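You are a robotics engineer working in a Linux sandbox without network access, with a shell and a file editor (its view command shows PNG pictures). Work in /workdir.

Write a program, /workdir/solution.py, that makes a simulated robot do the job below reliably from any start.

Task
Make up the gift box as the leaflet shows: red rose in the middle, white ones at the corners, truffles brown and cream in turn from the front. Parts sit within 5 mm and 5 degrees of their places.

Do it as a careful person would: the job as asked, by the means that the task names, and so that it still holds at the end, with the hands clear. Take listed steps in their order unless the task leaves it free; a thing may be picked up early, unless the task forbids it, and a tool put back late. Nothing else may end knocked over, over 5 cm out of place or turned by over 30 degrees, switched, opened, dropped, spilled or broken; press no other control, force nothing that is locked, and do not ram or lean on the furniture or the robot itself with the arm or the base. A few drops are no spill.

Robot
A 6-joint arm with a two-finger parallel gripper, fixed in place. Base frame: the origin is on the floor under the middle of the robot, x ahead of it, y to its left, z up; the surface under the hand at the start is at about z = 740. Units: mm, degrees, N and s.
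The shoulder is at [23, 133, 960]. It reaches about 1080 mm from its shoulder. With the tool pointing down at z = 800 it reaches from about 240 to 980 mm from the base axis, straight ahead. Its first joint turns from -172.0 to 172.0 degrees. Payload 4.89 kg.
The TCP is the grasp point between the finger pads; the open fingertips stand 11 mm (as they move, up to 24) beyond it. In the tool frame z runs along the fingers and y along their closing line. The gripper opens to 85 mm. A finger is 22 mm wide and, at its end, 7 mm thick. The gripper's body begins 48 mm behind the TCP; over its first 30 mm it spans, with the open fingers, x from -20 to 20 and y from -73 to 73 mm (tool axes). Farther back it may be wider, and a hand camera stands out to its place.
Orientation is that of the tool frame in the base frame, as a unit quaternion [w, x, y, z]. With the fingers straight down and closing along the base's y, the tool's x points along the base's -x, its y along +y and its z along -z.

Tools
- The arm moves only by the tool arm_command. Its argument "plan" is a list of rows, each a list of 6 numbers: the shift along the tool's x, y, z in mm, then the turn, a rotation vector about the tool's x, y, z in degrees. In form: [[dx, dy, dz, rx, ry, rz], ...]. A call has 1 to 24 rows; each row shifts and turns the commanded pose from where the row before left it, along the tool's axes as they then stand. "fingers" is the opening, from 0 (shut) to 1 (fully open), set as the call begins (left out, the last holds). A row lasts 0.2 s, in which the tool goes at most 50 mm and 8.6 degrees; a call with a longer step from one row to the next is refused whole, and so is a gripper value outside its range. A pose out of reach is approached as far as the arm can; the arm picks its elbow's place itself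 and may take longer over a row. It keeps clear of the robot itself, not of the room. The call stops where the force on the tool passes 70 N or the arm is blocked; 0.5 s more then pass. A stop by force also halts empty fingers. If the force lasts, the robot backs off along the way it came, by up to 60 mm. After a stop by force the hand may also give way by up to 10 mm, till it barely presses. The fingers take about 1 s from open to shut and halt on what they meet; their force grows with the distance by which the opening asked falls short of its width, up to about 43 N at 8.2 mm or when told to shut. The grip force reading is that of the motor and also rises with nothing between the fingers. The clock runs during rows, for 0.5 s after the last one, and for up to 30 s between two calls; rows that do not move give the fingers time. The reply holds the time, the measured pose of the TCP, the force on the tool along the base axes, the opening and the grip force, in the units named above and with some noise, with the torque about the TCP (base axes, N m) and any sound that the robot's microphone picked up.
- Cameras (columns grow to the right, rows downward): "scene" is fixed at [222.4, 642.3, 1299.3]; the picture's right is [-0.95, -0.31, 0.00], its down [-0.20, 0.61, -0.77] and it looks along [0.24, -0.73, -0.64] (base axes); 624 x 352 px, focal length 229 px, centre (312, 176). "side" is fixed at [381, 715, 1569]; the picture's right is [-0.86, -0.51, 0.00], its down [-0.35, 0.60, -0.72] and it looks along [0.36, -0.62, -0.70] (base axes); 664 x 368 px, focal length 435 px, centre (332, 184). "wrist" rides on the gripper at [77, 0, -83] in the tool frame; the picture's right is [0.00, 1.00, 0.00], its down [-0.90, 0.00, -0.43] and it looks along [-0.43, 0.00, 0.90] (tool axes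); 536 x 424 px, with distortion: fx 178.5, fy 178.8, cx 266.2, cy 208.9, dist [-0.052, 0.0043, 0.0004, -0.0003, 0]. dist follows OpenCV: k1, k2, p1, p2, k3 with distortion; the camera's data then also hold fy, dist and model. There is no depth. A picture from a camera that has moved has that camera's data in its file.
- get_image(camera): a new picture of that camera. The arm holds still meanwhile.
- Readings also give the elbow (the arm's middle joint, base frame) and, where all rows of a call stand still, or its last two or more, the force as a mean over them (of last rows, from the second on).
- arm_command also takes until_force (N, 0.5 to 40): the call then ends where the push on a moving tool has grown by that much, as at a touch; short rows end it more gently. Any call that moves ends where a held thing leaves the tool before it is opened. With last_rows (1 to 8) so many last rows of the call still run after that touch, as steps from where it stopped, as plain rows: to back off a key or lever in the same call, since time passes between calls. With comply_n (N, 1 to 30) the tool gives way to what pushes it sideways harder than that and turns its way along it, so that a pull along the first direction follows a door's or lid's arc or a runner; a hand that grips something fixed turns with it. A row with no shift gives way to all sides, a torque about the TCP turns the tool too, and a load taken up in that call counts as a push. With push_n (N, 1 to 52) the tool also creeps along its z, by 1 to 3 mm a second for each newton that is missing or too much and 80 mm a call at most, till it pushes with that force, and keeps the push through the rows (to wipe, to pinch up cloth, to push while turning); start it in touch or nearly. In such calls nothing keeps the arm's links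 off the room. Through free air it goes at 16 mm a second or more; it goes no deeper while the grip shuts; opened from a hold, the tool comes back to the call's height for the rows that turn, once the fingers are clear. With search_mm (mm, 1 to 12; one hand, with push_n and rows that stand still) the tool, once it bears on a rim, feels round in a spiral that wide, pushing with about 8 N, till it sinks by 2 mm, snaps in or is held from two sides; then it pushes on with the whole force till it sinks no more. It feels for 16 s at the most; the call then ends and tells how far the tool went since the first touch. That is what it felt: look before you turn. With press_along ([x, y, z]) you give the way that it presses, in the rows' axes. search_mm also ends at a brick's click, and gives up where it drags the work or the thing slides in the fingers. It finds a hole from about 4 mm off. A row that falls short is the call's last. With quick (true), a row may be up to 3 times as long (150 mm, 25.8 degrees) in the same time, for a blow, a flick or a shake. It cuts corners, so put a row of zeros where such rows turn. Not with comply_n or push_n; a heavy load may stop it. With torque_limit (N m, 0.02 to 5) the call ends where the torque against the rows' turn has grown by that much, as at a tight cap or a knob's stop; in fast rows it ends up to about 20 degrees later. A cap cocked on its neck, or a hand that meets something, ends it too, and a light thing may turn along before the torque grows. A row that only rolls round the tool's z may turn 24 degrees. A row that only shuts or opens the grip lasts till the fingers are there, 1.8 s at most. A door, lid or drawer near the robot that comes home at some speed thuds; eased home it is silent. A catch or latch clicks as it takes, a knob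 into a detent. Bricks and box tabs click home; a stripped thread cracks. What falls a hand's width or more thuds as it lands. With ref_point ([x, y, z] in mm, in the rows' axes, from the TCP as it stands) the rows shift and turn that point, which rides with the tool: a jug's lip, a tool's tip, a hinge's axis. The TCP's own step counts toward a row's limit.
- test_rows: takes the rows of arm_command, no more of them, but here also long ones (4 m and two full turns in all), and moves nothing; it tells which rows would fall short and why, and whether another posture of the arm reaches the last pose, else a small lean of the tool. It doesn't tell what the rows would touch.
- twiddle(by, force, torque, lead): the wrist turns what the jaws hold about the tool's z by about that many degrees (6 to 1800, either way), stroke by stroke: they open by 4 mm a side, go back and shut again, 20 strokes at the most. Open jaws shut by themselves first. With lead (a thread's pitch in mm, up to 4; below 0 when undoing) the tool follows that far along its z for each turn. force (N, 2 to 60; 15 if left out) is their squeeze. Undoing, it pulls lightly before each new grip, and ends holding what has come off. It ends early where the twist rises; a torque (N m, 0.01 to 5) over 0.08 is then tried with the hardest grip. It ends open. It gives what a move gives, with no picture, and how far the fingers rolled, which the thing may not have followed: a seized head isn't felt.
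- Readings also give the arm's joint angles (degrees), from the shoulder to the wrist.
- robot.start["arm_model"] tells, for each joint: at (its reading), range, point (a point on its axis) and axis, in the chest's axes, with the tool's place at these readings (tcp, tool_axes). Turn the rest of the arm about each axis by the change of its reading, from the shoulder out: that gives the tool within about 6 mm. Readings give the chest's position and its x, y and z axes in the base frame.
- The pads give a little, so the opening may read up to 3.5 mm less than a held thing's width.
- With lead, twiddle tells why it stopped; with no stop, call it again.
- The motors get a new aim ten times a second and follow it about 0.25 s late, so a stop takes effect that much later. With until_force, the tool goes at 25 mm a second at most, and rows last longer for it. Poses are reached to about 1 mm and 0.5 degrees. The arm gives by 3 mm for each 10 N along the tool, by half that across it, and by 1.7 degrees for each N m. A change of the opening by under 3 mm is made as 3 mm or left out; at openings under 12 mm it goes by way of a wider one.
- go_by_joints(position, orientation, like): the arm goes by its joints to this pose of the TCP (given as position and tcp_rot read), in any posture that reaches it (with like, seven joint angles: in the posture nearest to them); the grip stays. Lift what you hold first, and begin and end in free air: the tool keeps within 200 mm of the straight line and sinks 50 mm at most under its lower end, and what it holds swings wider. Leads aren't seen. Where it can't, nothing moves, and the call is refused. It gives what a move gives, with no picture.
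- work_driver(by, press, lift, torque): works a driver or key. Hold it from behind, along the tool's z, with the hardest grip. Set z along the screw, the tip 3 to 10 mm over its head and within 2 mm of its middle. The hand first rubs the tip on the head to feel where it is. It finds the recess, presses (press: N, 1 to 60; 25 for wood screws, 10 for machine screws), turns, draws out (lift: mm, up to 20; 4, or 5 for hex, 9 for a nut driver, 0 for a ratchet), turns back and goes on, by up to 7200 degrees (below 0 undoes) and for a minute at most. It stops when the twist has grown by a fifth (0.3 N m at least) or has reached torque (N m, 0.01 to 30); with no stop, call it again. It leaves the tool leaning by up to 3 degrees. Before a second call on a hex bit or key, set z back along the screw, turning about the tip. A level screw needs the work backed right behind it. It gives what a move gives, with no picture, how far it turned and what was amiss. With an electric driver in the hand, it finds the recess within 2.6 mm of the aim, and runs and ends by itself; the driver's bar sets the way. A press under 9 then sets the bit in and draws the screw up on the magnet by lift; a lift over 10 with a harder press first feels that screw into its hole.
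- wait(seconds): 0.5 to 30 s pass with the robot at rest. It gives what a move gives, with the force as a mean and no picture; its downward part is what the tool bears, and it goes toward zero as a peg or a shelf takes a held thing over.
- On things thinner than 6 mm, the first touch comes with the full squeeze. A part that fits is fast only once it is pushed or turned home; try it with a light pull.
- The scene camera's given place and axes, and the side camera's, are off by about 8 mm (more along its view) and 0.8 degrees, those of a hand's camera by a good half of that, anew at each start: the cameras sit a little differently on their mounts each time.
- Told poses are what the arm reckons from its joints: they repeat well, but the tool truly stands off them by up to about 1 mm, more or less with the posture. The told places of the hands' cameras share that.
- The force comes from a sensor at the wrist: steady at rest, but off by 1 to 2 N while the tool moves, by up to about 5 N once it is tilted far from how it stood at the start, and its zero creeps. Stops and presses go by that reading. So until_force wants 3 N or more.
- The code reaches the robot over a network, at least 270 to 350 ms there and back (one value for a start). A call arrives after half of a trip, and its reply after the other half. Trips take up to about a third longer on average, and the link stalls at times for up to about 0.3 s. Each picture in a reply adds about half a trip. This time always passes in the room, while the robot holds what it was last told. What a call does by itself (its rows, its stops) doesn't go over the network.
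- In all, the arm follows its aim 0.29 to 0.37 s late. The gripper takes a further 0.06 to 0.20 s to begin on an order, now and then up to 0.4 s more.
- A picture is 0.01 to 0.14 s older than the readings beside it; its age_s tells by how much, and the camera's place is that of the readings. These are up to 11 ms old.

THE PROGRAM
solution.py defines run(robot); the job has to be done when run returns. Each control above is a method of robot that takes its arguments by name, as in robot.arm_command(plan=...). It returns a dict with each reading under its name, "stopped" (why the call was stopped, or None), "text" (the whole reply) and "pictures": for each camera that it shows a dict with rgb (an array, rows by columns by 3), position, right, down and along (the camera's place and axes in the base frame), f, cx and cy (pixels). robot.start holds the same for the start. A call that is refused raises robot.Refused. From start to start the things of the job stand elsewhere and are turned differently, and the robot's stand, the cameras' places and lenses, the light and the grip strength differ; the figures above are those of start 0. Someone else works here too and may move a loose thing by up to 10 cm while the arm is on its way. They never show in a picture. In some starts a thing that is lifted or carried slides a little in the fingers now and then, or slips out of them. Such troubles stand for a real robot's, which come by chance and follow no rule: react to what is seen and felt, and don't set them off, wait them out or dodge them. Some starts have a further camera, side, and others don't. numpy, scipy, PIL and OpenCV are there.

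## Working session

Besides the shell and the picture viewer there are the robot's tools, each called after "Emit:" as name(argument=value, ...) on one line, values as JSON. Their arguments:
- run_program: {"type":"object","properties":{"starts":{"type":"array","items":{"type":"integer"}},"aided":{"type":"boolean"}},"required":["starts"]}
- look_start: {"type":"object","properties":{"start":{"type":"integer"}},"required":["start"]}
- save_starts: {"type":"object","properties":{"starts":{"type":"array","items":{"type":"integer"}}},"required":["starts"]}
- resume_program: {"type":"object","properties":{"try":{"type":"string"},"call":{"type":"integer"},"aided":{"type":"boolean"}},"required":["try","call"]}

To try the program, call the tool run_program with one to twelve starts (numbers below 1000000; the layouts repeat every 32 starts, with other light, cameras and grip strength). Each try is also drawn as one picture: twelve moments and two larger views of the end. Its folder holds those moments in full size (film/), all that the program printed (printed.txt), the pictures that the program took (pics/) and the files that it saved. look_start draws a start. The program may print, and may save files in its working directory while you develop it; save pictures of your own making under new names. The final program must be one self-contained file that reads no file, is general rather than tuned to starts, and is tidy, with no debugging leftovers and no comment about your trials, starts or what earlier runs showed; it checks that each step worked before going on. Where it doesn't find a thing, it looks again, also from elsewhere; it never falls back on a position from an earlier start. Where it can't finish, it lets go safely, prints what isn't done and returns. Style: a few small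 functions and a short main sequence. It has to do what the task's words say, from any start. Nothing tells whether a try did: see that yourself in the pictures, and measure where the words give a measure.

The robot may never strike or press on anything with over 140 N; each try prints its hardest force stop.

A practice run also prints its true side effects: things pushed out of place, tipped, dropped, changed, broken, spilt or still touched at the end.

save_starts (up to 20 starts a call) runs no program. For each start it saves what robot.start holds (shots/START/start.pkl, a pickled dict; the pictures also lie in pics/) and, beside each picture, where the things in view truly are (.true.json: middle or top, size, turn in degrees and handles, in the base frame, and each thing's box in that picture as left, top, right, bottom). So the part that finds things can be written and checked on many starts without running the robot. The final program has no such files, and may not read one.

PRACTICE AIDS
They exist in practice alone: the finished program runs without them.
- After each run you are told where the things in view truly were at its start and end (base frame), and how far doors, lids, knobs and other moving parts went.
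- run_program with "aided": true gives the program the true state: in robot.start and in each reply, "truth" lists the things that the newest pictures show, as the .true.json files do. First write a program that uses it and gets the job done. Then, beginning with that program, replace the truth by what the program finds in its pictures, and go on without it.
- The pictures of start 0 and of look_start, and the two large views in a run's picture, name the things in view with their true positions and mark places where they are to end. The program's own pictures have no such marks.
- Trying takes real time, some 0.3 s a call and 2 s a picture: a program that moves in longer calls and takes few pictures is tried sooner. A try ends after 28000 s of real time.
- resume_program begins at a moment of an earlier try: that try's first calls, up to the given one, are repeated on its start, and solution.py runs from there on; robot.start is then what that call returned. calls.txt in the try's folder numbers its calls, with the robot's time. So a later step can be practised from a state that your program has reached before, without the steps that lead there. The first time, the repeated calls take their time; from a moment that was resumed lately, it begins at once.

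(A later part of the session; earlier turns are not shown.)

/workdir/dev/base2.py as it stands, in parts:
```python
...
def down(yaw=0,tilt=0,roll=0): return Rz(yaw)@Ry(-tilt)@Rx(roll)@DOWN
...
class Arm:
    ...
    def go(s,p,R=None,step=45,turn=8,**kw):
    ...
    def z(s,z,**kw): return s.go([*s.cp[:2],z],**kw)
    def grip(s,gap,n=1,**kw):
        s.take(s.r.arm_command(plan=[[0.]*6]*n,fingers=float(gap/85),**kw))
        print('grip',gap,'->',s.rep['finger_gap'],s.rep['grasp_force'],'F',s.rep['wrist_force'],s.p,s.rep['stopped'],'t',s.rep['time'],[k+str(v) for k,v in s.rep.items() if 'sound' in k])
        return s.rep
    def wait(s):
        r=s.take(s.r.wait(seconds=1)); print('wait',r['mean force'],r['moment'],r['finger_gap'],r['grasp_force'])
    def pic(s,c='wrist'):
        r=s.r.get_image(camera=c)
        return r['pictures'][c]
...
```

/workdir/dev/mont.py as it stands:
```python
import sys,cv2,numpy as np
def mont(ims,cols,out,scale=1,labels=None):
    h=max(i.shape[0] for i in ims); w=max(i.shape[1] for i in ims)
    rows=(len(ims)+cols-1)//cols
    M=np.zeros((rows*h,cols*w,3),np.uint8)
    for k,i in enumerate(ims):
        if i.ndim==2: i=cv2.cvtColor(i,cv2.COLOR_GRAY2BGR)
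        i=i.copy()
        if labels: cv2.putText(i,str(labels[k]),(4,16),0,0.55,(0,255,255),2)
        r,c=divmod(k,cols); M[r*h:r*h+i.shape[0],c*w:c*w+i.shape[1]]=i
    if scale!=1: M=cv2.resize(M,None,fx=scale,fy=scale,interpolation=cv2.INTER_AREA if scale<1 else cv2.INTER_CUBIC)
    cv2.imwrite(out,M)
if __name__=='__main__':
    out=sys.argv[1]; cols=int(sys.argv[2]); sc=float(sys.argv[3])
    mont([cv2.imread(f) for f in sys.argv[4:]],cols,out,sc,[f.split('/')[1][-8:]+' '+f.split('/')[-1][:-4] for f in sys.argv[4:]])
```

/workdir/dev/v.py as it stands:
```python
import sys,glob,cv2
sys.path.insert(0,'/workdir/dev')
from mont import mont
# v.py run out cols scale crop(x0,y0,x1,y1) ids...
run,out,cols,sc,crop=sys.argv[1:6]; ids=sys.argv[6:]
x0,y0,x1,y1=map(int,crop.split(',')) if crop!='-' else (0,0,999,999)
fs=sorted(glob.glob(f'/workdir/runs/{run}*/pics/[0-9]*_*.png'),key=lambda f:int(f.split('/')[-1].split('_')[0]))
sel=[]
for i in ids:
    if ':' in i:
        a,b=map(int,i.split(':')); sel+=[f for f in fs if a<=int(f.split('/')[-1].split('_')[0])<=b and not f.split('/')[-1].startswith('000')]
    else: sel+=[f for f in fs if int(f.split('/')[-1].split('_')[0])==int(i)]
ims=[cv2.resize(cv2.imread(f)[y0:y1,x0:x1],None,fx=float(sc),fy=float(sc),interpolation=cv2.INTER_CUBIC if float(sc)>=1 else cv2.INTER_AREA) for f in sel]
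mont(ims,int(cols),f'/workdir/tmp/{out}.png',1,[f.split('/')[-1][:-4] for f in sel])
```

```bash
cd /workdir; cut -c1-210 runs/008_start0/printed.txt; ls runs/008_start0/pics | grep png | tr '\n' ' '; python3 dev/v.py 008 a 5 .8 70,60,470,400 1:999
```

```text
go [750. -57. 930.] err [ 0.2 -0.3  0.3] [0.  0.2 0.2] F [-0.2, 0.1, -0.4] gap 29.2 0.0  t 183.8 []
go [700.   0. 930.] err [-0.7 -0.4  0.2] [ 0.  -0.2  0. ] F [0.1, 0.5, -0.6] gap 29.2 0.0  t 187.2 []
go [594.  338.5 930. ] err [-0.5 -1.2  0.9] [ 0.1 -0.2  0.1] F [-0.3, 0.2, 0.1] gap 36.4 0.1  t 190.7 []
go [594.  338.5 830. ] err [-1.2 -0.3  1.1] [ 0.1 -0.2  0.1] F [0.0, 0.2, -0.1] gap 36.4 0.0  t 193.2 []
go [594.  338.5 782. ] err [-0.9  0.1  1.4] [ 0.1 -0.2  0.1] F [-0.4, 0.5, 0.1] gap 36.4 0.1  t 197.9 []
grip 28 -> 28.4 0.0 F [-0.4, 0.5, -0.1] [593.  338.6 783.4] None t 199.7 []
wait [-0.39, 0.45, -0.11] [-0.07, -0.01, 0.0] 28.4 0.1
grip 24 -> 26.0 4.4 F [-0.5, 0.4, 0.1] [593.  338.6 783.5] None t 203.0 []
wait [-0.45, 0.46, 0.11] [-0.02, -0.09, 0.01] 26.0 4.1
grip 20 -> 25.6 21.5 F [-0.8, 0.4, -0.2] [593.  338.6 783.6] None t 206.4 []
wait [-0.38, 0.44, -0.07] [-0.1, -0.06, 0.01] 25.6 21.8
go [594.  338.5 930. ] err [-1.6 -0.3  1.8] [ 0.1 -0.2  0.1] F [0.1, 0.3, -0.9] gap 25.6 21.9  t 210.4 []
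wait [-0.04, 0.51, -0.63] [-0.08, -0.03, -0.01] 25.6 21.8
go [690. -57. 930.] err [0.5 0.1 0.2] [ 0.1 -0.2  0.1] F [-0.7, 0.9, -0.4] gap 25.6 21.7  t 215.7 []
go [690. -57. 850.] err [0.6 0.3 0.8] [ 0.1 -0.2  0.1] F [-0.5, 0.3, 0.2] gap 25.6 21.9  t 217.1 []
go [690. -57. 800.] err [ 0.5  0.7 23.3] [ 0.  -0.2  0.1] F [-0.6, 0.4, 0.4] gap 25.6 21.3 stopped in row 16: the force on the tool changed by as much as was asked; the commanded po t 221.7 []
wait [-0.58, 0.41, 0.3] [-0.11, -0.07, 0.01] 25.6 21.1
grip 32 -> 32.4 0.1 F [-0.7, 0.2, 0.1] [690.6 -56.2 823.4] None t 225.4 []
go [690.5 -56.3 900. ] err [ 0.  -0.4 -0.1] [ 0.  -0.1 -0. ] F [-0.3, 0.5, -0.6] gap 32.4 0.0  t 226.8 []
go [690.5 -56.3 930. ] err [-0.2 -0.4  0.1] [0.1 0.  0. ] F [-0.3, 0.4, -0.2] gap 32.4 0.1  t 228.5 []
go [601.  222.7 930. ] err [-0.4 -0.5  0.9] [ 0.  -0.2  0.1] F [-0.1, 0.5, 0.3] gap 36.4 0.1  t 231.0 []
go [601.  222.7 830. ] err [-0.7 -0.5  0.8] [0.  0.  0.1] F [0.2, 0.6, 0.1] gap 36.4 0.0  t 232.6 []
go [601.  222.7 780. ] err [-0.1 -0.1  1.7] [0.  0.  0.1] F [-0.2, 0.2, 0.3] gap 36.4 0.1  t 237.5 []
grip 0 -> 25.6 42.3 F [-0.2, 0.3, 0.3] [600.9 222.6 781.9] None t 239.6 []
wait [-0.15, 0.2, 0.47] [0.05, -0.02, 0.01] 25.6 42.9
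go [601.  222.7 930. ] err [-0.5 -0.3  1.9] [0.  0.  0.1] F [-0.2, 0.6, -0.2] gap 25.6 42.6  t 243.6 []
wait [-0.21, 0.58, -0.24] [-0.09, -0.03, -0.01] 25.6 42.7
go [728.8 -57.  930. ] err [ 0.5 -1.   0.9] [0.  0.  0.1] F [-0.3, 0.3, -0.2] gap 25.6 42.6  t 248.5 []
go [728.8 -57.  850. ] err [ 0.4 -0.2  0.5] [0.  0.  0.1] F [0.1, 0.5, -0.3] gap 25.6 42.4  t 249.8 []
go [728.8 -57.  800. ] err [ 1.  -0.1 10. ] [0.  0.  0.1] F [0.4, 0.6, 0.4] gap 25.6 42.4 stopped in row 23: the force on the tool changed by as much as was asked; the commanded po t 255.7 []
wait [0.17, 0.63, 0.38] [-0.11, 0.03, 0.0] 25.6 43.1
grip 32 -> 32.0 0.0 F [0.1, 1.1, 0.4] [729.9 -57.1 810. ] None t 259.5 []
go [729.8 -57.1 900. ] err [-0.5  0.2  0.3] [ 0.  -0.1 -0. ] F [-0.7, 0.7, 0.0] gap 32.0 0.1  t 260.9 []
go [729.8 -57.1 930. ] err [ 0.  -0.8  0.5] [ 0.  -0.1 -0. ] F [-0.4, 0.5, -0.4] gap 32.0 0.0  t 262.5 []
go [570.4  78.3 930. ] err [-0.5 -0.6  0.6] [ 0.2  0.  -0. ] F [-0.7, 0.2, -0.3] gap 16.0 0.1  t 265.5 []
go [570.4  78.3 850. ] err [-0.8 -0.5  0.6] [ 0.1  0.2 -0. ] F [0.4, 0.5, -0.2] gap 16.0 0.1  t 266.9 []
go [570.4  78.3 816.4] err [-0.3 -0.4  0.6] [ 0.2  0.  -0. ] F [-0.4, 0.1, 0.5] gap 16.0 0.1  t 270.8 []
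grip 0 -> 1.6 36.1 F [-0.7, 0.1, 0.7] [570.1  77.9 817. ] None t 273.1 []
wait [-0.62, 0.3, 0.46] [-0.08, -0.04, 0.01] 1.6 35.8
go [570.4  78.3 930. ] err [-0.5 -0.2  0.6] [ 0.2  0.  -0. ] F [-0.1, 0.6, -0.3] gap 1.6 35.8  t 277.6 []
go [837. -57. 930.] err [-1.  -0.1 -0.5] [ 0.2  0.2 -0. ] F [-0.8, 0.9, -0.3] gap 1.6 35.5  t 280.6 []
go [837. -57. 880.] err [-0.5 -0.2 -0.5] [ 0.3  0.2 -0. ] F [0.2, 0.4, 0.0] gap 1.6 36.0  t 281.9 []
go [837. -57. 840.] err [-0.6 -0.  29. ] [ 0.2  0.2 -0. ] F [-0.2, 0.4, 0.5] gap 1.6 36.1 stopped in row 8: the force on the tool changed by as much as was asked; the commanded pos t 284.9 []
wait [-0.33, 0.47, 0.33] [-0.06, -0.09, 0.02] 1.6 35.4
grip 14 -> 14.0 0.0 F [-0.4, 0.5, 0.3] [836.4 -57.  869.1] None t 288.6 []
go [836.4 -57.  930. ] err [-0.2 -0.1  0.2] [ 0.2  0.  -0. ] F [-0.2, 0.8, 0.0] gap 14.0 0.1  t 290.0 []
go [700. 150. 980.] err [ 0.8 -0.3 -0.1] [-0.1 -0.2  0. ] F [0.0, 0.6, -0.2] gap 14.0 0.0  t 293.8 []
go [739.5 273.  980. ] err [ 0.8 -0.6 -0.8] [ 0.  -0.2 -0. ] F [-0.7, 0.5, 0.1] gap 60.0 0.2  t 296.4 []
go [739.5 273.  900. ] err [ 0.4  0.4 -0.3] [ 0.  -0.2 -0. ] F [-0.2, 0.5, 0.4] gap 60.0 0.0  t 298.7 []
go [739.5 273.  837.8] err [ 0.6  0.4 -0.4] [ 0.  -0.2 -0. ] F [0.2, 0.8, 0.2] gap 60.0 0.0  t 304.4 []
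grip 0 -> 19.6 42.4 F [0.3, 0.6, 3.4] [740.2 273.3 838.4] None t 306.7 []
wait [0.02, 0.84, 3.42] [-0.08, 0.05, 0.02] 16.0 42.9
go [739.5 273.  980. ] err [ 0.2  0.2 -0.5] [ 0.  -0.2 -0. ] F [-0.3, 1.1, -0.6] gap 15.6 42.7  t 311.7 []
wait [-0.05, 1.06, -0.81] [-0.13, 0.01, -0.02] 15.6 43.1
   TRUTH [740.0, 273.0, 936.0] 10.0 2 [886.0, 985.0] [50.0, 38.0, 98.0]
go [701. 130. 980.] err [ 0.2 -0.5 -1.3] [ 0.1 -0.1 -0.1] F [-0.1, 0.4, -0.2] gap 15.6 43.1  t 316.0 []
go [701. 130. 905.] err [ 0.7 -0.3 -1. ] [ 0.2 -0.2 -0.1] F [-0.3, 0.7, -0.3] gap 15.6 43.0  t 317.4 []
   TRUTH [702.0, 129.0, 860.0] 45.0 2 [811.0, 910.0] [50.0, 38.0, 98.0]
go [701. 130. 840.] err [0.1 0.2 4.5] [ 0.2 -0.2 -0.1] F [-0.2, 0.7, 0.5] gap 15.6 43.0 stopped in row 8: the force on the tool changed by as much as was asked; the commanded pos t 326.1 []
wait [-0.24, 0.85, 0.28] [-0.14, -0.04, 0.01] 15.6 42.7
   TRUTH [702.0, 130.0, 801.0] 46.0 2 [751.0, 851.0] [50.0, 38.0, 98.0]
grip 23.6 -> 24.0 0.0 F [-0.4, 0.7, 0.0] [701.1 130.1 844.5] None t 329.8 []
go [701.1 130.2 980. ] err [0.6 0.2 0.2] [0. 0. 0.] F [-0.2, 0.8, -0.1] gap 24.0 0.0  t 331.6 []
   TRUTH [702.0, 131.0, 801.0] 45.0 3 [750.0, 851.0] [50.0, 38.0, 98.0]
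go [809.5 299.  980. ] err [ 0.9  0.6 -1.5] [-0.1  0.4 -0.1] F [-0.3, 0.9, -0.3] gap 60.0 0.0  t 335.3 []
go [809.5 299.  900. ] err [ 0.2 -0.3 -0.8] [-0.   0.3  0. ] F [0.1, 0.6, 0.2] gap 60.0 0.1  t 336.7 []
go [809.5 299.  837.8] err [ 0.7 -0.2 -2. ] [-0.   0.3  0. ] F [-0.2, 0.9, -0.4] gap 60.0 0.0  t 342.3 []
grip 0 -> 32.0 34.6 F [-0.8, 1.4, 5.9] [809.4 298.9 839. ] None t 345.2 []
wait [-1.06, 0.53, 5.43] [-0.15, -0.04, 0.01] 28.0 35.3
go [809.5 299.  980. ] err [ 0.6  0.3 -2.2] [-0.3  0.1  0. ] F [0.0, 1.1, -0.1] gap 28.0 35.0  t 350.2 []
wait [-0.01, 0.97, -0.34] [-0.11, -0.05, 0.0] 28.0 34.7
   TRUTH [809.0, 299.0, 934.0] 50.0 2 [884.0, 983.0] [52.0, 37.0, 98.0]
go [701.  74. 980.] err [ 0.6  0.3 -0.9] [-0.2  0.3  0. ] F [-0.2, 1.7, -0.6] gap 28.0 35.4  t 355.7 []
go [701.  74. 905.] err [ 0.1  0.2 -1. ] [-0.2  0.2  0.1] F [-0.4, 0.4, -0.5] gap 28.0 35.1  t 357.1 []
   TRUTH [700.0, 73.0, 860.0] 135.0 2 [810.0, 909.0] [52.0, 37.0, 98.0]
go [701.  74. 840.] err [0.8 0.3 5.3] [-0.2  0.2  0.1] F [-0.4, 1.1, 0.1] gap 28.0 35.6 stopped in row 8: the force on the tool changed by as much as was asked; the commanded pos t 365.9 []
wait [-0.65, 0.89, 0.03] [-0.12, -0.06, 0.01] 28.0 35.2
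   TRUTH [701.0, 73.0, 801.0] 135.0 2 [751.0, 850.0] [52.0, 37.0, 98.0]
grip 36.0 -> 36.4 0.1 F [-0.6, 1.0, 0.0] [701.8  74.3 845.3] None t 369.6 []
go [701.8  74.3 980. ] err [-1.4  0.1  0. ] [-0.1 -0.   0. ] F [0.0, 0.6, -0.7] gap 36.4 0.0  t 371.2 []
   TRUTH [701.0, 72.0, 801.0] 135.0 3 [751.0, 851.0] [52.0, 37.0, 98.0]
go [785. 368. 980.] err [ 0.1 -0.2 -0.1] [-0.1 -0.2 -0.3] F [-0.5, 1.0, -0.7] gap 60.4 0.1  t 375.6 []
go [785. 368. 900.] err [ 0.1 -0.3 -0.6] [-0.1 -0.1 -0.3] F [-0.1, 0.8, -0.5] gap 60.4 0.0  t 377.0 []
go [785.  368.  837.8] err [-0.5 -0.8 -1.4] [-0.  -0.3 -0.3] F [-0.4, 0.2, -0.5] gap 60.4 0.0  t 382.6 []
grip 0 -> 28.0 37.9 F [-0.5, 0.2, 3.8] [785.  367.2 839.3] None t 385.6 []
wait [-0.79, 0.42, 3.93] [-0.13, -0.06, 0.02] 25.2 34.2
go [785. 368. 980.] err [ 0.1 -0.4 -0.4] [-0.2 -0.3 -0.3] F [-0.6, 0.4, -0.7] gap 25.2 34.1  t 390.4 []
wait [-0.45, 0.43, -0.73] [-0.04, -0.08, -0.01] 25.2 34.1
   TRUTH [783.0, 369.0, 935.0] -110.0 3 [884.0, 985.0] [50.0, 38.0, 98.0]
go [701.  18. 980.] err [-1.  -0.3 -0.7] [-0.1 -0.3 -0.1] F [-0.2, 0.8, -0.6] gap 23.6 35.7  t 396.6 []
go [701.  18. 905.] err [-0.2 -0.3 -0.6] [-0.1 -0.1 -0.1] F [-0.9, 0.8, -0.5] gap 23.6 36.1  t 397.9 []
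   TRUTH [700.0, 15.0, 860.0] 0.0 3 [810.0, 910.0] [50.0, 38.0, 98.0]
go [701.  18. 840.] err [-0.7 -0.1 48.5] [-0.1  0.1 -0.1] F [-0.4, 0.8, 1.1] gap 23.6 35.7 stopped in row 10: the force on the tool changed by as much as was asked; the commanded po t 401.3 []
wait [-0.25, 0.62, 1.28] [-0.13, -0.13, 0.01] 23.6 35.7
   TRUTH [699.0, 15.0, 844.0] 0.0 3 [794.0, 895.0] [50.0, 38.0, 98.0]
grip 31.6 -> 31.2 0.1 F [-0.5, 0.6, 0.1] [700.3  17.9 888.9] None t 405.1 []
go [700.3  17.9 980. ] err [-0.4  0.1  0. ] [0. 0. 0.] F [0.0, 0.4, -0.4] gap 31.2 0.1  t 406.6 []
go [700. 100. 950.] err [-0.5  0.4  0. ] [-0.1 -0.1  0.1] F [-0.2, 0.6, -0.1] gap 31.2 0.1  t 409.3 []
137_wrist.png 143_wrist.png 145_wrist.png 156_wrist.png 159_wrist.png 163_wrist.png 166_wrist.png 170_wrist.png 173_wrist.png 178_wrist.png 181_wrist.png 185_wrist.png 188_wrist.png 193_wrist.png 195_wrist.png 198_wrist.png 200_wrist.png 204_wrist.png 207_wrist.png 210_wrist.png 215_wrist.png 217_wrist.png 220_wrist.png 224_wrist.png 227_wrist.png 231_wrist.png 235_wrist.png 238_wrist.png 240_wrist.png 243_wrist.png 247_wrist.png 250_wrist.png 254_wrist.png 258_wrist.png 261_wrist.png 263_wrist.png 266_wrist.png 270_wrist.png 273_wrist.png 276_wrist.png 279_wrist.png 281_wrist.png 282_scene.png 
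```

View /workdir/tmp/a.png

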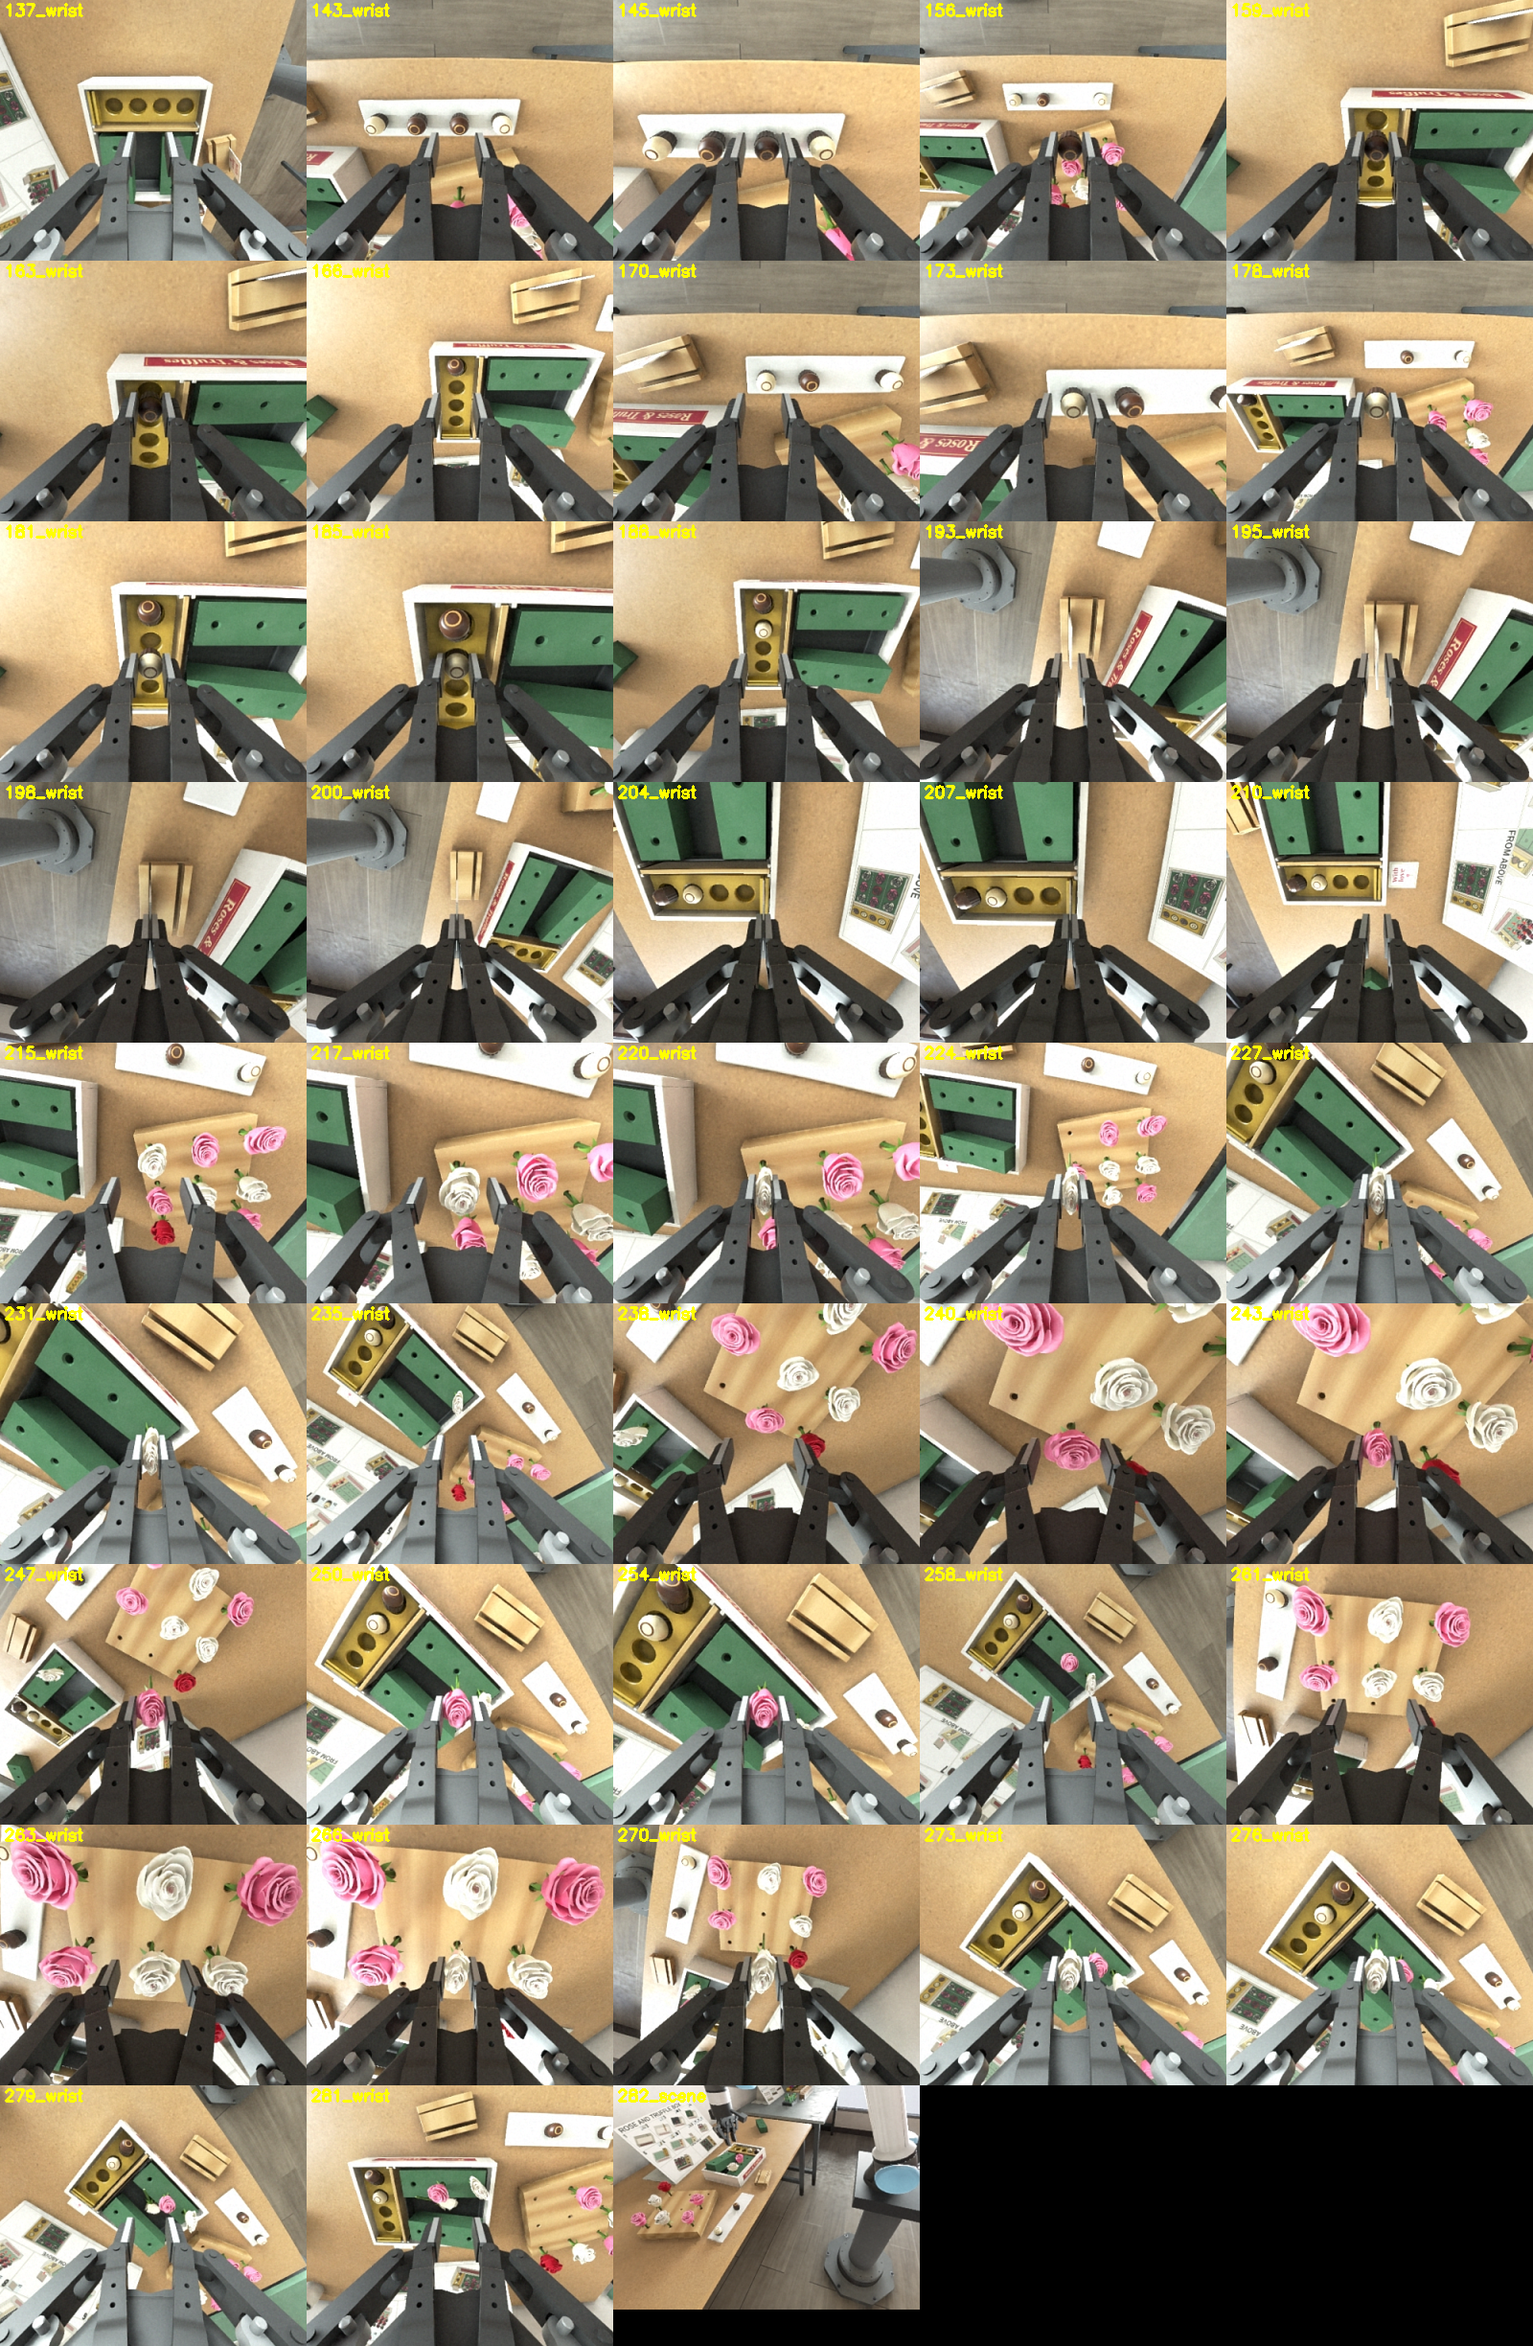

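```bash
cd /workdir; cat dev/base2.py > solution.py; cat >> solution.py <<'E'
def run(robot):
    a=Arm(robot)
    roses=[t for t in robot.start['truth'] if 'rose' in t['name']]
    P=[(760,441,-70),(831,469,-30),(740,274,10),(810,300,50),(884,324,90),(686,414,130),(855,395,170),(714,343,-150),(785,369,-110)]
    def near(p):
        for t in robot.get_image(camera='wrist').get('truth',[]):
            if 'rose' in t['name'] and np.hypot(*(np.array(t['centre'])-p)[:2])<30: print('   TRUTH',t['centre'],t['yaw'],t['tilt'],t['foot_top_z'],t['size'])
    a.go([700,300,950],down(0))
    for i,lev in ((2,1.5),(7,3),(5,5),(0,7),(8,9),(3,12),(6,15),(4,18),(1,22)):
        x,y,yaw=P[i]; yaw=(yaw+60)%180-60
        print('ROSE',i,lev)
        a.go([x-.5,y-1,900],down(yaw),fingers=49/85); a.z(837.8,step=5,until_force=4)
        g=46-(i%3)
        while True:
            r=a.grip(g,2)
            if r['grasp_force']>lev: break
            g-=3
        a.wait(); a.wait(); a.z(858,step=10); a.wait(); near(a.p); a.z(838.5,step=5,until_force=4); a.grip(49); a.z(900); near(a.p)
    a.go([700,300,950],down(0)); a.pic()
E
```

```text
(no output)
```

Emit:
run_program(starts=[0], aided=true)

```text
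start 0: the program ran to its end; ended at 267 s after 161 calls; force stops 0; side effects: gift rose1 broken; gift rose4 broken; gift rose6 broken; picture: runs/009_start0/film.png
truly, at the start (base frame, mm): wooden gift box middle [757.0, 39.0, 770.0], turned -90.0 degrees; plywood divider middle [603.0, 87.0, 771.0], turned 14.0 degrees; plastic liner middle [646.0, -205.0, 758.0], turned -91.0 degrees; foam bar middle [849.0, -140.0, 762.0], turned -1.0 degrees; foam bar middle [906.0, -274.0, 762.0], turned -30.0 degrees; foam bar middle [881.0, -438.0, 762.0], turned -51.0 degrees; short rose middle [760.0, 441.0, 795.0], turned -70.0 degrees; short rose middle [831.0, 469.0, 795.0], turned -30.0 degrees; short rose middle [740.0, 274.0, 795.0], turned 10.0 degrees; short rose middle [810.0, 300.0, 795.0], turned 50.0 degrees; short rose middle [884.0, 324.0, 795.0], turned 90.0 degrees; short rose middle [686.0, 414.0, 795.0], turned 130.0 degrees; short rose middle [855.0, 395.0, 795.0], turned 170.0 degrees; short rose middle [714.0, 343.0, 795.0], turned -150.0 degrees; short rose middle [785.0, 369.0, 795.0], turned -110.0 degrees; truffle insert middle [640.0, -478.0, 765.0], turned 133.0 degrees
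truly, at the end (base frame, mm): wooden gift box middle [757.0, 39.0, 770.0], turned -90.0 degrees; plywood divider middle [603.0, 87.0, 771.0], turned 14.0 degrees; plastic liner middle [646.0, -205.0, 758.0], turned -91.0 degrees; foam bar middle [849.0, -140.0, 762.0], turned -1.0 degrees; foam bar middle [906.0, -274.0, 762.0], turned -30.0 degrees; foam bar middle [881.0, -438.0, 762.0], turned -51.0 degrees; short rose middle [761.0, 441.0, 795.0], turned -70.0 degrees; short rose middle [827.0, 469.0, 795.0], turned -30.0 degrees; short rose middle [740.0, 275.0, 795.0], turned 10.0 degrees; short rose middle [808.0, 297.0, 795.0], turned 51.0 degrees; short rose middle [884.0, 323.0, 795.0], turned 89.0 degrees; short rose middle [686.0, 414.0, 795.0], turned 132.0 degrees; short rose middle [855.0, 395.0, 795.0], turned 169.0 degrees; short rose middle [714.0, 343.0, 795.0], turned -148.0 degrees; short rose middle [787.0, 369.0, 795.0], turned -110.0 degrees; truffle insert middle [640.0, -478.0, 765.0], turned 133.0 degrees
[-0.02, 0.37, 3.37] [-0.07, -0.05, 0.0] 28.8 19.3
go [883.5 323.  858. ] err [-0.1  0.2 -3.3] [-0.2  0.  -0.2] F [0.0, 0.8, -0.2] gap 28.8 20.1  t 217.8 []
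wait [-0.07, 0.72, -0.3] [-0.09, -0.02, -0.01] 28.8 19.2
   TRUTH [882.0, 323.0, 813.0] 89.0 3 [763.0, 863.0] [47.0, 37.0, 97.0]
go [883.5 323.  838.5] err [-0.4  0.3 -2.1] [-0.2  0.  -0.2] F [-0.9, 0.3, 1.8] gap 28.8 20.0  t 222.0 []
grip 49 -> 49.2 0.1 F [-0.5, 0.3, -0.1] [883.2 323.4 835.6] None t 223.6 []
go [883.5 323.  900. ] err [ 0.   0.4 -3.2] [-0.2  0.  -0.2] F [0.0, 0.6, 0.1] gap 49.2 0.1  t 224.9 []
   TRUTH [884.0, 323.0, 795.0] 89.0 5 [744.0, 845.0] [47.0, 37.0, 97.0]
ROSE 1 22
go [830.5 468.  900. ] err [-0.3 -0.3 -2.6] [-0.1  0.  -0.1] F [-0.2, 0.6, 0.2] gap 49.2 0.1  t 229.4 []
go [830.5 468.  837.8] err [ 0.  -0.2 -3.3] [-0.1  0.1 -0. ] F [-0.4, 0.4, 0.0] gap 49.2 0.1  t 233.0 []
grip 45 -> 45.2 0.1 F [-0.3, 0.6, 0.2] [830.5 467.9 834.7] None t 234.6 []
grip 42 -> 42.4 0.0 F [-0.4, 0.2, 0.2] [830.5 467.8 834.7] None t 236.0 []
grip 39 -> 39.2 0.1 F [-0.3, 0.5, 0.1] [830.5 467.9 834.7] None t 237.3 []
grip 36 -> 36.4 0.1 F [-0.2, 0.3, 0.2] [830.5 467.9 834.7] None t 238.7 []
grip 33 -> 34.4 3.7 F [-0.2, 0.8, 0.7] [830.5 467.9 834.9] None t 240.1 []
grip 30 -> 33.6 11.3 F [-0.3, 0.6, 1.1] [830.5 467.8 835. ] None t 241.7 []
grip 27 -> 30.8 14.2 F [-0.5, 0.7, 0.8] [830.4 467.7 835.4] None t 243.3 []
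grip 24 -> 28.8 16.6 F [-0.3, 0.9, 2.9] [830.4 467.7 835.5] None t 244.9 []
grip 21 -> 26.0 20.5 F [-0.3, 0.7, 2.6] [830.3 467.6 835.7] None t 247.1 []
grip 18 -> 24.0 20.5 F [-0.2, 0.7, 2.8] [830.3 467.6 835.9] None t 249.2 []
grip 15 -> 20.8 22.6 F [-0.2, 0.8, 2.7] [830.4 467.5 835.9] None t 251.4 []
wait [-0.41, 0.56, 2.77] [-0.08, -0.01, 0.0] 20.8 22.3
wait [-0.42, 0.53, 2.71] [-0.06, -0.02, 0.01] 20.8 22.8
go [830.5 468.  858. ] err [ 0.1 -0.3 -2.8] [ 0.   0.1 -0. ] F [-0.6, 0.7, -0.2] gap 20.8 21.9  t 256.7 []
wait [-0.52, 0.65, -0.09] [-0.1, -0.07, 0.0] 20.8 22.3
   TRUTH [828.0, 469.0, 814.0] -30.0 3 [764.0, 864.0] [52.0, 37.0, 98.0]
go [830.5 468.  838.5] err [ 0.  -0.7 -2.6] [ 0.   0.1 -0. ] F [-0.1, 0.2, 1.3] gap 20.8 22.2  t 260.8 []
grip 49 -> 49.2 0.1 F [0.2, 0.5, 0.2] [830.7 467.8 835. ] None t 262.6 []
go [830.5 468.  900. ] err [ 0.1 -0.3 -3.3] [ 0.1 -0.  -0. ] F [0.0, 0.2, -0.6] gap 49.2 0.1  t 264.0 []
   TRUTH [827.0, 469.0, 795.0] -30.0 3 [745.0, 845.0] [52.0, 37.0, 98.0]
go [700. 300. 950.] err [-0.4 -0.1 -3.1] [ 0.  -0.1  0. ] F [-0.2, 0.6, 0.1] gap 49.2 0.1  t 266.5 []
```

```bash
cd /workdir; grep -v '^go' runs/009_start0/printed.txt | cut -c1-110
```

```text
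ROSE 2 1.5
grip 44 -> 44.4 0.0 F [-0.1, -0.1, -0.1] [739.4 272.8 837.5] None t 8.4 []
grip 41 -> 41.2 0.2 F [0.0, -0.2, -0.6] [739.5 272.8 837.5] None t 9.8 []
grip 38 -> 38.4 0.1 F [0.0, 0.0, -0.3] [739.5 272.8 837.5] None t 11.2 []
grip 35 -> 36.4 3.6 F [-0.3, -0.1, 0.2] [739.5 272.9 837.7] None t 12.6 []
wait [-0.06, -0.09, 0.38] [0.03, -0.08, 0.0] 36.4 2.2
wait [-0.07, -0.1, 0.4] [0.04, 0.02, 0.0] 36.4 2.9
wait [0.37, -0.36, -0.36] [0.06, 0.02, -0.01] 36.4 3.1
   TRUTH [741.0, 273.0, 815.0] 10.0 2 [765.0, 865.0] [50.0, 38.0, 98.0]
grip 49 -> 48.8 0.0 F [0.2, 0.3, 0.0] [739.4 273.  837.7] None t 23.5 []
   TRUTH [740.0, 275.0, 795.0] 10.0 3 [744.0, 845.0] [50.0, 38.0, 98.0]
ROSE 7 3
grip 45 -> 44.8 0.1 F [0.4, -0.1, 0.3] [713.9 341.8 837.3] None t 32.0 []
grip 42 -> 42.0 0.0 F [0.8, 0.0, 0.4] [714.  341.8 837.3] None t 33.3 []
grip 39 -> 38.8 0.1 F [0.4, 0.2, 0.6] [714.  341.8 837.3] None t 34.8 []
grip 36 -> 36.0 0.0 F [0.2, 0.2, 0.8] [714.  341.8 837.3] None t 36.2 []
grip 33 -> 34.8 3.5 F [0.4, -0.2, 1.1] [714.  341.8 837.5] None t 37.7 []
wait [0.38, 0.12, 0.91] [-0.03, 0.06, 0.0] 34.8 4.2
wait [0.38, 0.13, 0.91] [0.0, 0.06, 0.0] 34.8 4.0
wait [-0.2, 0.07, -0.83] [0.01, -0.07, -0.01] 34.8 3.9
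   TRUTH [714.0, 343.0, 814.0] -149.0 2 [765.0, 864.0] [52.0, 37.0, 98.0]
grip 49 -> 48.8 0.1 F [-0.3, 0.1, 0.0] [714.2 341.7 838. ] None t 48.5 []
   TRUTH [714.0, 343.0, 795.0] -148.0 3 [745.0, 845.0] [52.0, 37.0, 98.0]
ROSE 5 5
grip 44 -> 44.0 0.1 F [0.0, 0.2, 0.7] [685.8 413.4 836.6] None t 58.6 []
grip 41 -> 40.8 0.1 F [-0.3, 0.6, 0.3] [685.8 413.4 836.6] None t 60.0 []
grip 38 -> 38.0 0.0 F [-0.1, 0.3, 0.7] [685.8 413.4 836.6] None t 61.4 []
grip 35 -> 35.6 1.2 F [-0.4, 0.3, 1.0] [685.8 413.4 836.7] None t 63.4 []
grip 32 -> 34.4 7.5 F [-0.3, 0.5, 1.1] [685.8 413.4 836.9] None t 65.2 []
wait [-0.14, 0.47, 1.24] [-0.02, -0.05, 0.02] 34.4 7.8
wait [-0.18, 0.46, 1.23] [-0.06, -0.07, 0.01] 34.4 7.6
wait [0.09, 0.26, -0.34] [0.02, 0.03, -0.01] 34.4 7.4
   TRUTH [686.0, 414.0, 815.0] 130.0 2 [765.0, 865.0] [52.0, 37.0, 98.0]
grip 49 -> 49.2 0.0 F [-0.8, 0.2, 0.0] [685.8 413.1 837.5] None t 76.2 []
   TRUTH [686.0, 414.0, 795.0] 132.0 2 [745.0, 845.0] [52.0, 37.0, 98.0]
ROSE 0 7
grip 46 -> 46.0 0.1 F [-0.2, 0.4, 0.0] [760.1 440.1 837.1] None t 88.2 []
grip 43 -> 43.2 0.2 F [-0.4, 0.1, 0.2] [760.  440.1 837.1] None t 89.6 []
grip 40 -> 40.0 0.0 F [-0.5, 0.2, -0.1] [760.1 440.1 837.1] None t 91.0 []
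grip 37 -> 37.2 0.9 F [-0.4, 0.0, 0.4] [760.1 440.1 837.1] None t 92.4 []
grip 34 -> 36.0 5.5 F [0.0, 0.4, 0.5] [760.1 440.1 837.3] None t 94.0 []
grip 31 -> 34.0 11.7 F [-0.8, 0.5, 2.8] [760.2 440.  837.5] None t 95.6 []
wait [-0.57, 0.17, 2.75] [-0.06, -0.07, 0.01] 34.0 12.5
wait [-0.52, 0.18, 2.73] [-0.06, -0.06, 0.01] 34.0 12.4
wait [-0.17, 0.54, -0.19] [-0.02, -0.03, 0.0] 34.0 12.0
   TRUTH [759.0, 440.0, 814.0] -70.0 2 [764.0, 864.0] [50.0, 38.0, 98.0]
grip 49 -> 49.2 0.1 F [-0.1, 0.3, 0.1] [760.2 439.9 837.4] None t 106.5 []
   TRUTH [760.0, 441.0, 795.0] -70.0 3 [745.0, 845.0] [50.0, 38.0, 98.0]
ROSE 8 9
grip 44 -> 44.0 0.0 F [-0.2, 0.2, 0.1] [784.7 367.8 836.4] None t 115.6 []
grip 41 -> 41.2 0.1 F [0.0, 0.0, 0.1] [784.7 367.8 836.4] None t 117.0 []
grip 38 -> 38.0 0.0 F [-0.2, 0.2, 0.2] [784.7 367.8 836.4] None t 118.4 []
grip 35 -> 36.4 3.4 F [-0.1, 0.4, 0.2] [784.8 367.8 836.6] None t 119.8 []
grip 32 -> 35.2 9.4 F [-0.2, 0.1, 0.7] [784.7 367.8 836.8] None t 121.4 []
wait [-0.21, 0.24, 0.76] [-0.01, -0.04, 0.0] 35.2 10.0
wait [-0.18, 0.23, 0.77] [-0.02, -0.03, 0.0] 35.2 9.1
wait [-0.21, 0.41, -0.72] [-0.06, -0.02, -0.02] 35.2 9.6
   TRUTH [784.0, 369.0, 814.0] -110.0 2 [765.0, 864.0] [50.0, 38.0, 98.0]
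grip 49 -> 49.2 0.1 F [0.0, 0.3, 0.0] [784.5 368.1 837. ] None t 132.2 []
   TRUTH [786.0, 369.0, 795.0] -110.0 5 [744.0, 845.0] [50.0, 38.0, 98.0]
ROSE 3 12
grip 46 -> 46.0 0.0 F [-0.1, 0.4, 0.3] [809.8 299.  835.6] None t 140.6 []
grip 43 -> 43.2 0.2 F [0.0, 0.3, 0.0] [809.8 299.  835.6] None t 142.0 []
grip 40 -> 40.0 0.0 F [-0.3, 0.4, 0.0] [809.8 299.  835.6] None t 143.4 []
grip 37 -> 37.2 0.2 F [0.0, 0.4, 0.1] [809.8 299.  835.6] None t 144.8 []
grip 34 -> 35.2 2.4 F [-0.2, 0.6, 0.7] [809.8 299.  835.8] None t 146.2 []
grip 31 -> 34.0 8.5 F [-0.2, 0.6, 0.6] [809.8 299.1 836.1] None t 147.8 []
grip 28 -> 32.4 14.7 F [-0.1, 0.7, 0.2] [809.8 299.1 836.2] None t 149.4 []
wait [-0.24, 0.34, 0.34] [-0.03, -0.05, 0.01] 32.4 14.7
wait [-0.22, 0.31, 0.35] [-0.01, -0.03, 0.01] 32.4 14.7
wait [-0.2, 0.4, -0.57] [0.0, -0.05, -0.01] 32.4 14.4
   TRUTH [809.0, 297.0, 814.0] 50.0 2 [764.0, 864.0] [52.0, 37.0, 98.0]
grip 49 -> 49.2 0.0 F [-0.2, 0.6, 0.1] [810.1 299.1 836.5] None t 160.2 []
   TRUTH [809.0, 297.0, 795.0] 50.0 3 [745.0, 845.0] [52.0, 37.0, 98.0]
ROSE 6 15
grip 46 -> 46.0 0.0 F [-0.1, 0.4, 0.1] [854.7 394.3 835.4] None t 169.7 []
grip 43 -> 43.2 0.1 F [-0.3, 0.5, 0.0] [854.7 394.3 835.4] None t 171.0 []
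grip 40 -> 40.0 0.1 F [-0.4, 0.5, 0.3] [854.7 394.3 835.4] None t 172.4 []
grip 37 -> 37.2 0.4 F [-0.4, 0.8, 0.0] [854.7 394.3 835.4] None t 173.8 []
grip 34 -> 35.6 6.7 F [-0.6, 0.2, 0.8] [854.7 394.3 835.7] None t 175.4 []
grip 31 -> 34.4 12.1 F [-0.7, 0.7, 0.3] [854.7 394.3 835.8] None t 177.0 []
grip 28 -> 32.0 13.8 F [-0.4, 0.7, 0.8] [854.9 394.4 835.9] None t 178.6 []
grip 25 -> 29.6 16.3 F [-0.7, 0.2, 2.8] [854.9 394.2 836. ] None t 180.2 []
wait [-0.53, 0.34, 2.66] [-0.09, -0.07, 0.01] 29.6 16.3
wait [-0.52, 0.36, 2.62] [-0.11, -0.04, 0.01] 29.6 16.5
wait [-0.28, 0.3, -0.57] [-0.03, -0.07, 0.0] 29.6 16.7
   TRUTH [855.0, 395.0, 814.0] 169.0 3 [764.0, 864.0] [50.0, 38.0, 98.0]
grip 49 -> 49.6 0.0 F [-0.4, 0.6, 0.3] [854.8 393.9 836.1] None t 191.1 []
   TRUTH [855.0, 395.0, 795.0] 169.0 3 [745.0, 845.0] [50.0, 38.0, 98.0]
ROSE 4 18
grip 45 -> 45.6 0.1 F [-0.1, 0.6, 0.5] [883.5 323.4 835.7] None t 201.7 []
grip 42 -> 42.4 0.0 F [-0.2, 0.5, 0.4] [883.5 323.4 835.7] None t 203.1 []
grip 39 -> 39.6 0.1 F [0.0, 0.7, 0.6] [883.5 323.5 835.7] None t 204.4 []
grip 36 -> 36.8 0.1 F [-0.1, 0.7, 0.4] [883.5 323.5 835.7] None t 205.8 []
grip 33 -> 34.8 5.7 F [-0.1, 0.5, 1.2] [883.5 323.5 836. ] None t 207.4 []
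grip 30 -> 34.0 11.9 F [-0.2, 0.1, 3.0] [883.8 323.4 836. ] None t 209.0 []
grip 27 -> 32.0 16.0 F [-0.4, 0.5, 3.3] [883.8 323.4 836.2] None t 211.0 []
grip 24 -> 28.8 19.4 F [-0.1, 0.2, 3.7] [883.9 323.4 836.4] None t 212.6 []
wait [-0.06, 0.46, 3.36] [-0.03, -0.07, 0.0] 28.8 19.9
wait [-0.02, 0.37, 3.37] [-0.07, -0.05, 0.0] 28.8 19.3
wait [-0.07, 0.72, -0.3] [-0.09, -0.02, -0.01] 28.8 19.2
   TRUTH [882.0, 323.0, 813.0] 89.0 3 [763.0, 863.0] [47.0, 37.0, 97.0]
grip 49 -> 49.2 0.1 F [-0.5, 0.3, -0.1] [883.2 323.4 835.6] None t 223.6 []
   TRUTH [884.0, 323.0, 795.0] 89.0 5 [744.0, 845.0] [47.0, 37.0, 97.0]
ROSE 1 22
grip 45 -> 45.2 0.1 F [-0.3, 0.6, 0.2] [830.5 467.9 834.7] None t 234.6 []
grip 42 -> 42.4 0.0 F [-0.4, 0.2, 0.2] [830.5 467.8 834.7] None t 236.0 []
grip 39 -> 39.2 0.1 F [-0.3, 0.5, 0.1] [830.5 467.9 834.7] None t 237.3 []
grip 36 -> 36.4 0.1 F [-0.2, 0.3, 0.2] [830.5 467.9 834.7] None t 238.7 []
grip 33 -> 34.4 3.7 F [-0.2, 0.8, 0.7] [830.5 467.9 834.9] None t 240.1 []
grip 30 -> 33.6 11.3 F [-0.3, 0.6, 1.1] [830.5 467.8 835. ] None t 241.7 []
grip 27 -> 30.8 14.2 F [-0.5, 0.7, 0.8] [830.4 467.7 835.4] None t 243.3 []
grip 24 -> 28.8 16.6 F [-0.3, 0.9, 2.9] [830.4 467.7 835.5] None t 244.9 []
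grip 21 -> 26.0 20.5 F [-0.3, 0.7, 2.6] [830.3 467.6 835.7] None t 247.1 []
grip 18 -> 24.0 20.5 F [-0.2, 0.7, 2.8] [830.3 467.6 835.9] None t 249.2 []
grip 15 -> 20.8 22.6 F [-0.2, 0.8, 2.7] [830.4 467.5 835.9] None t 251.4 []
wait [-0.41, 0.56, 2.77] [-0.08, -0.01, 0.0] 20.8 22.3
wait [-0.42, 0.53, 2.71] [-0.06, -0.02, 0.01] 20.8 22.8
wait [-0.52, 0.65, -0.09] [-0.1, -0.07, 0.0] 20.8 22.3
   TRUTH [828.0, 469.0, 814.0] -30.0 3 [764.0, 864.0] [52.0, 37.0, 98.0]
grip 49 -> 49.2 0.1 F [0.2, 0.5, 0.2] [830.7 467.8 835. ] None t 262.6 []
   TRUTH [827.0, 469.0, 795.0] -30.0 3 [745.0, 845.0] [52.0, 37.0, 98.0]
```

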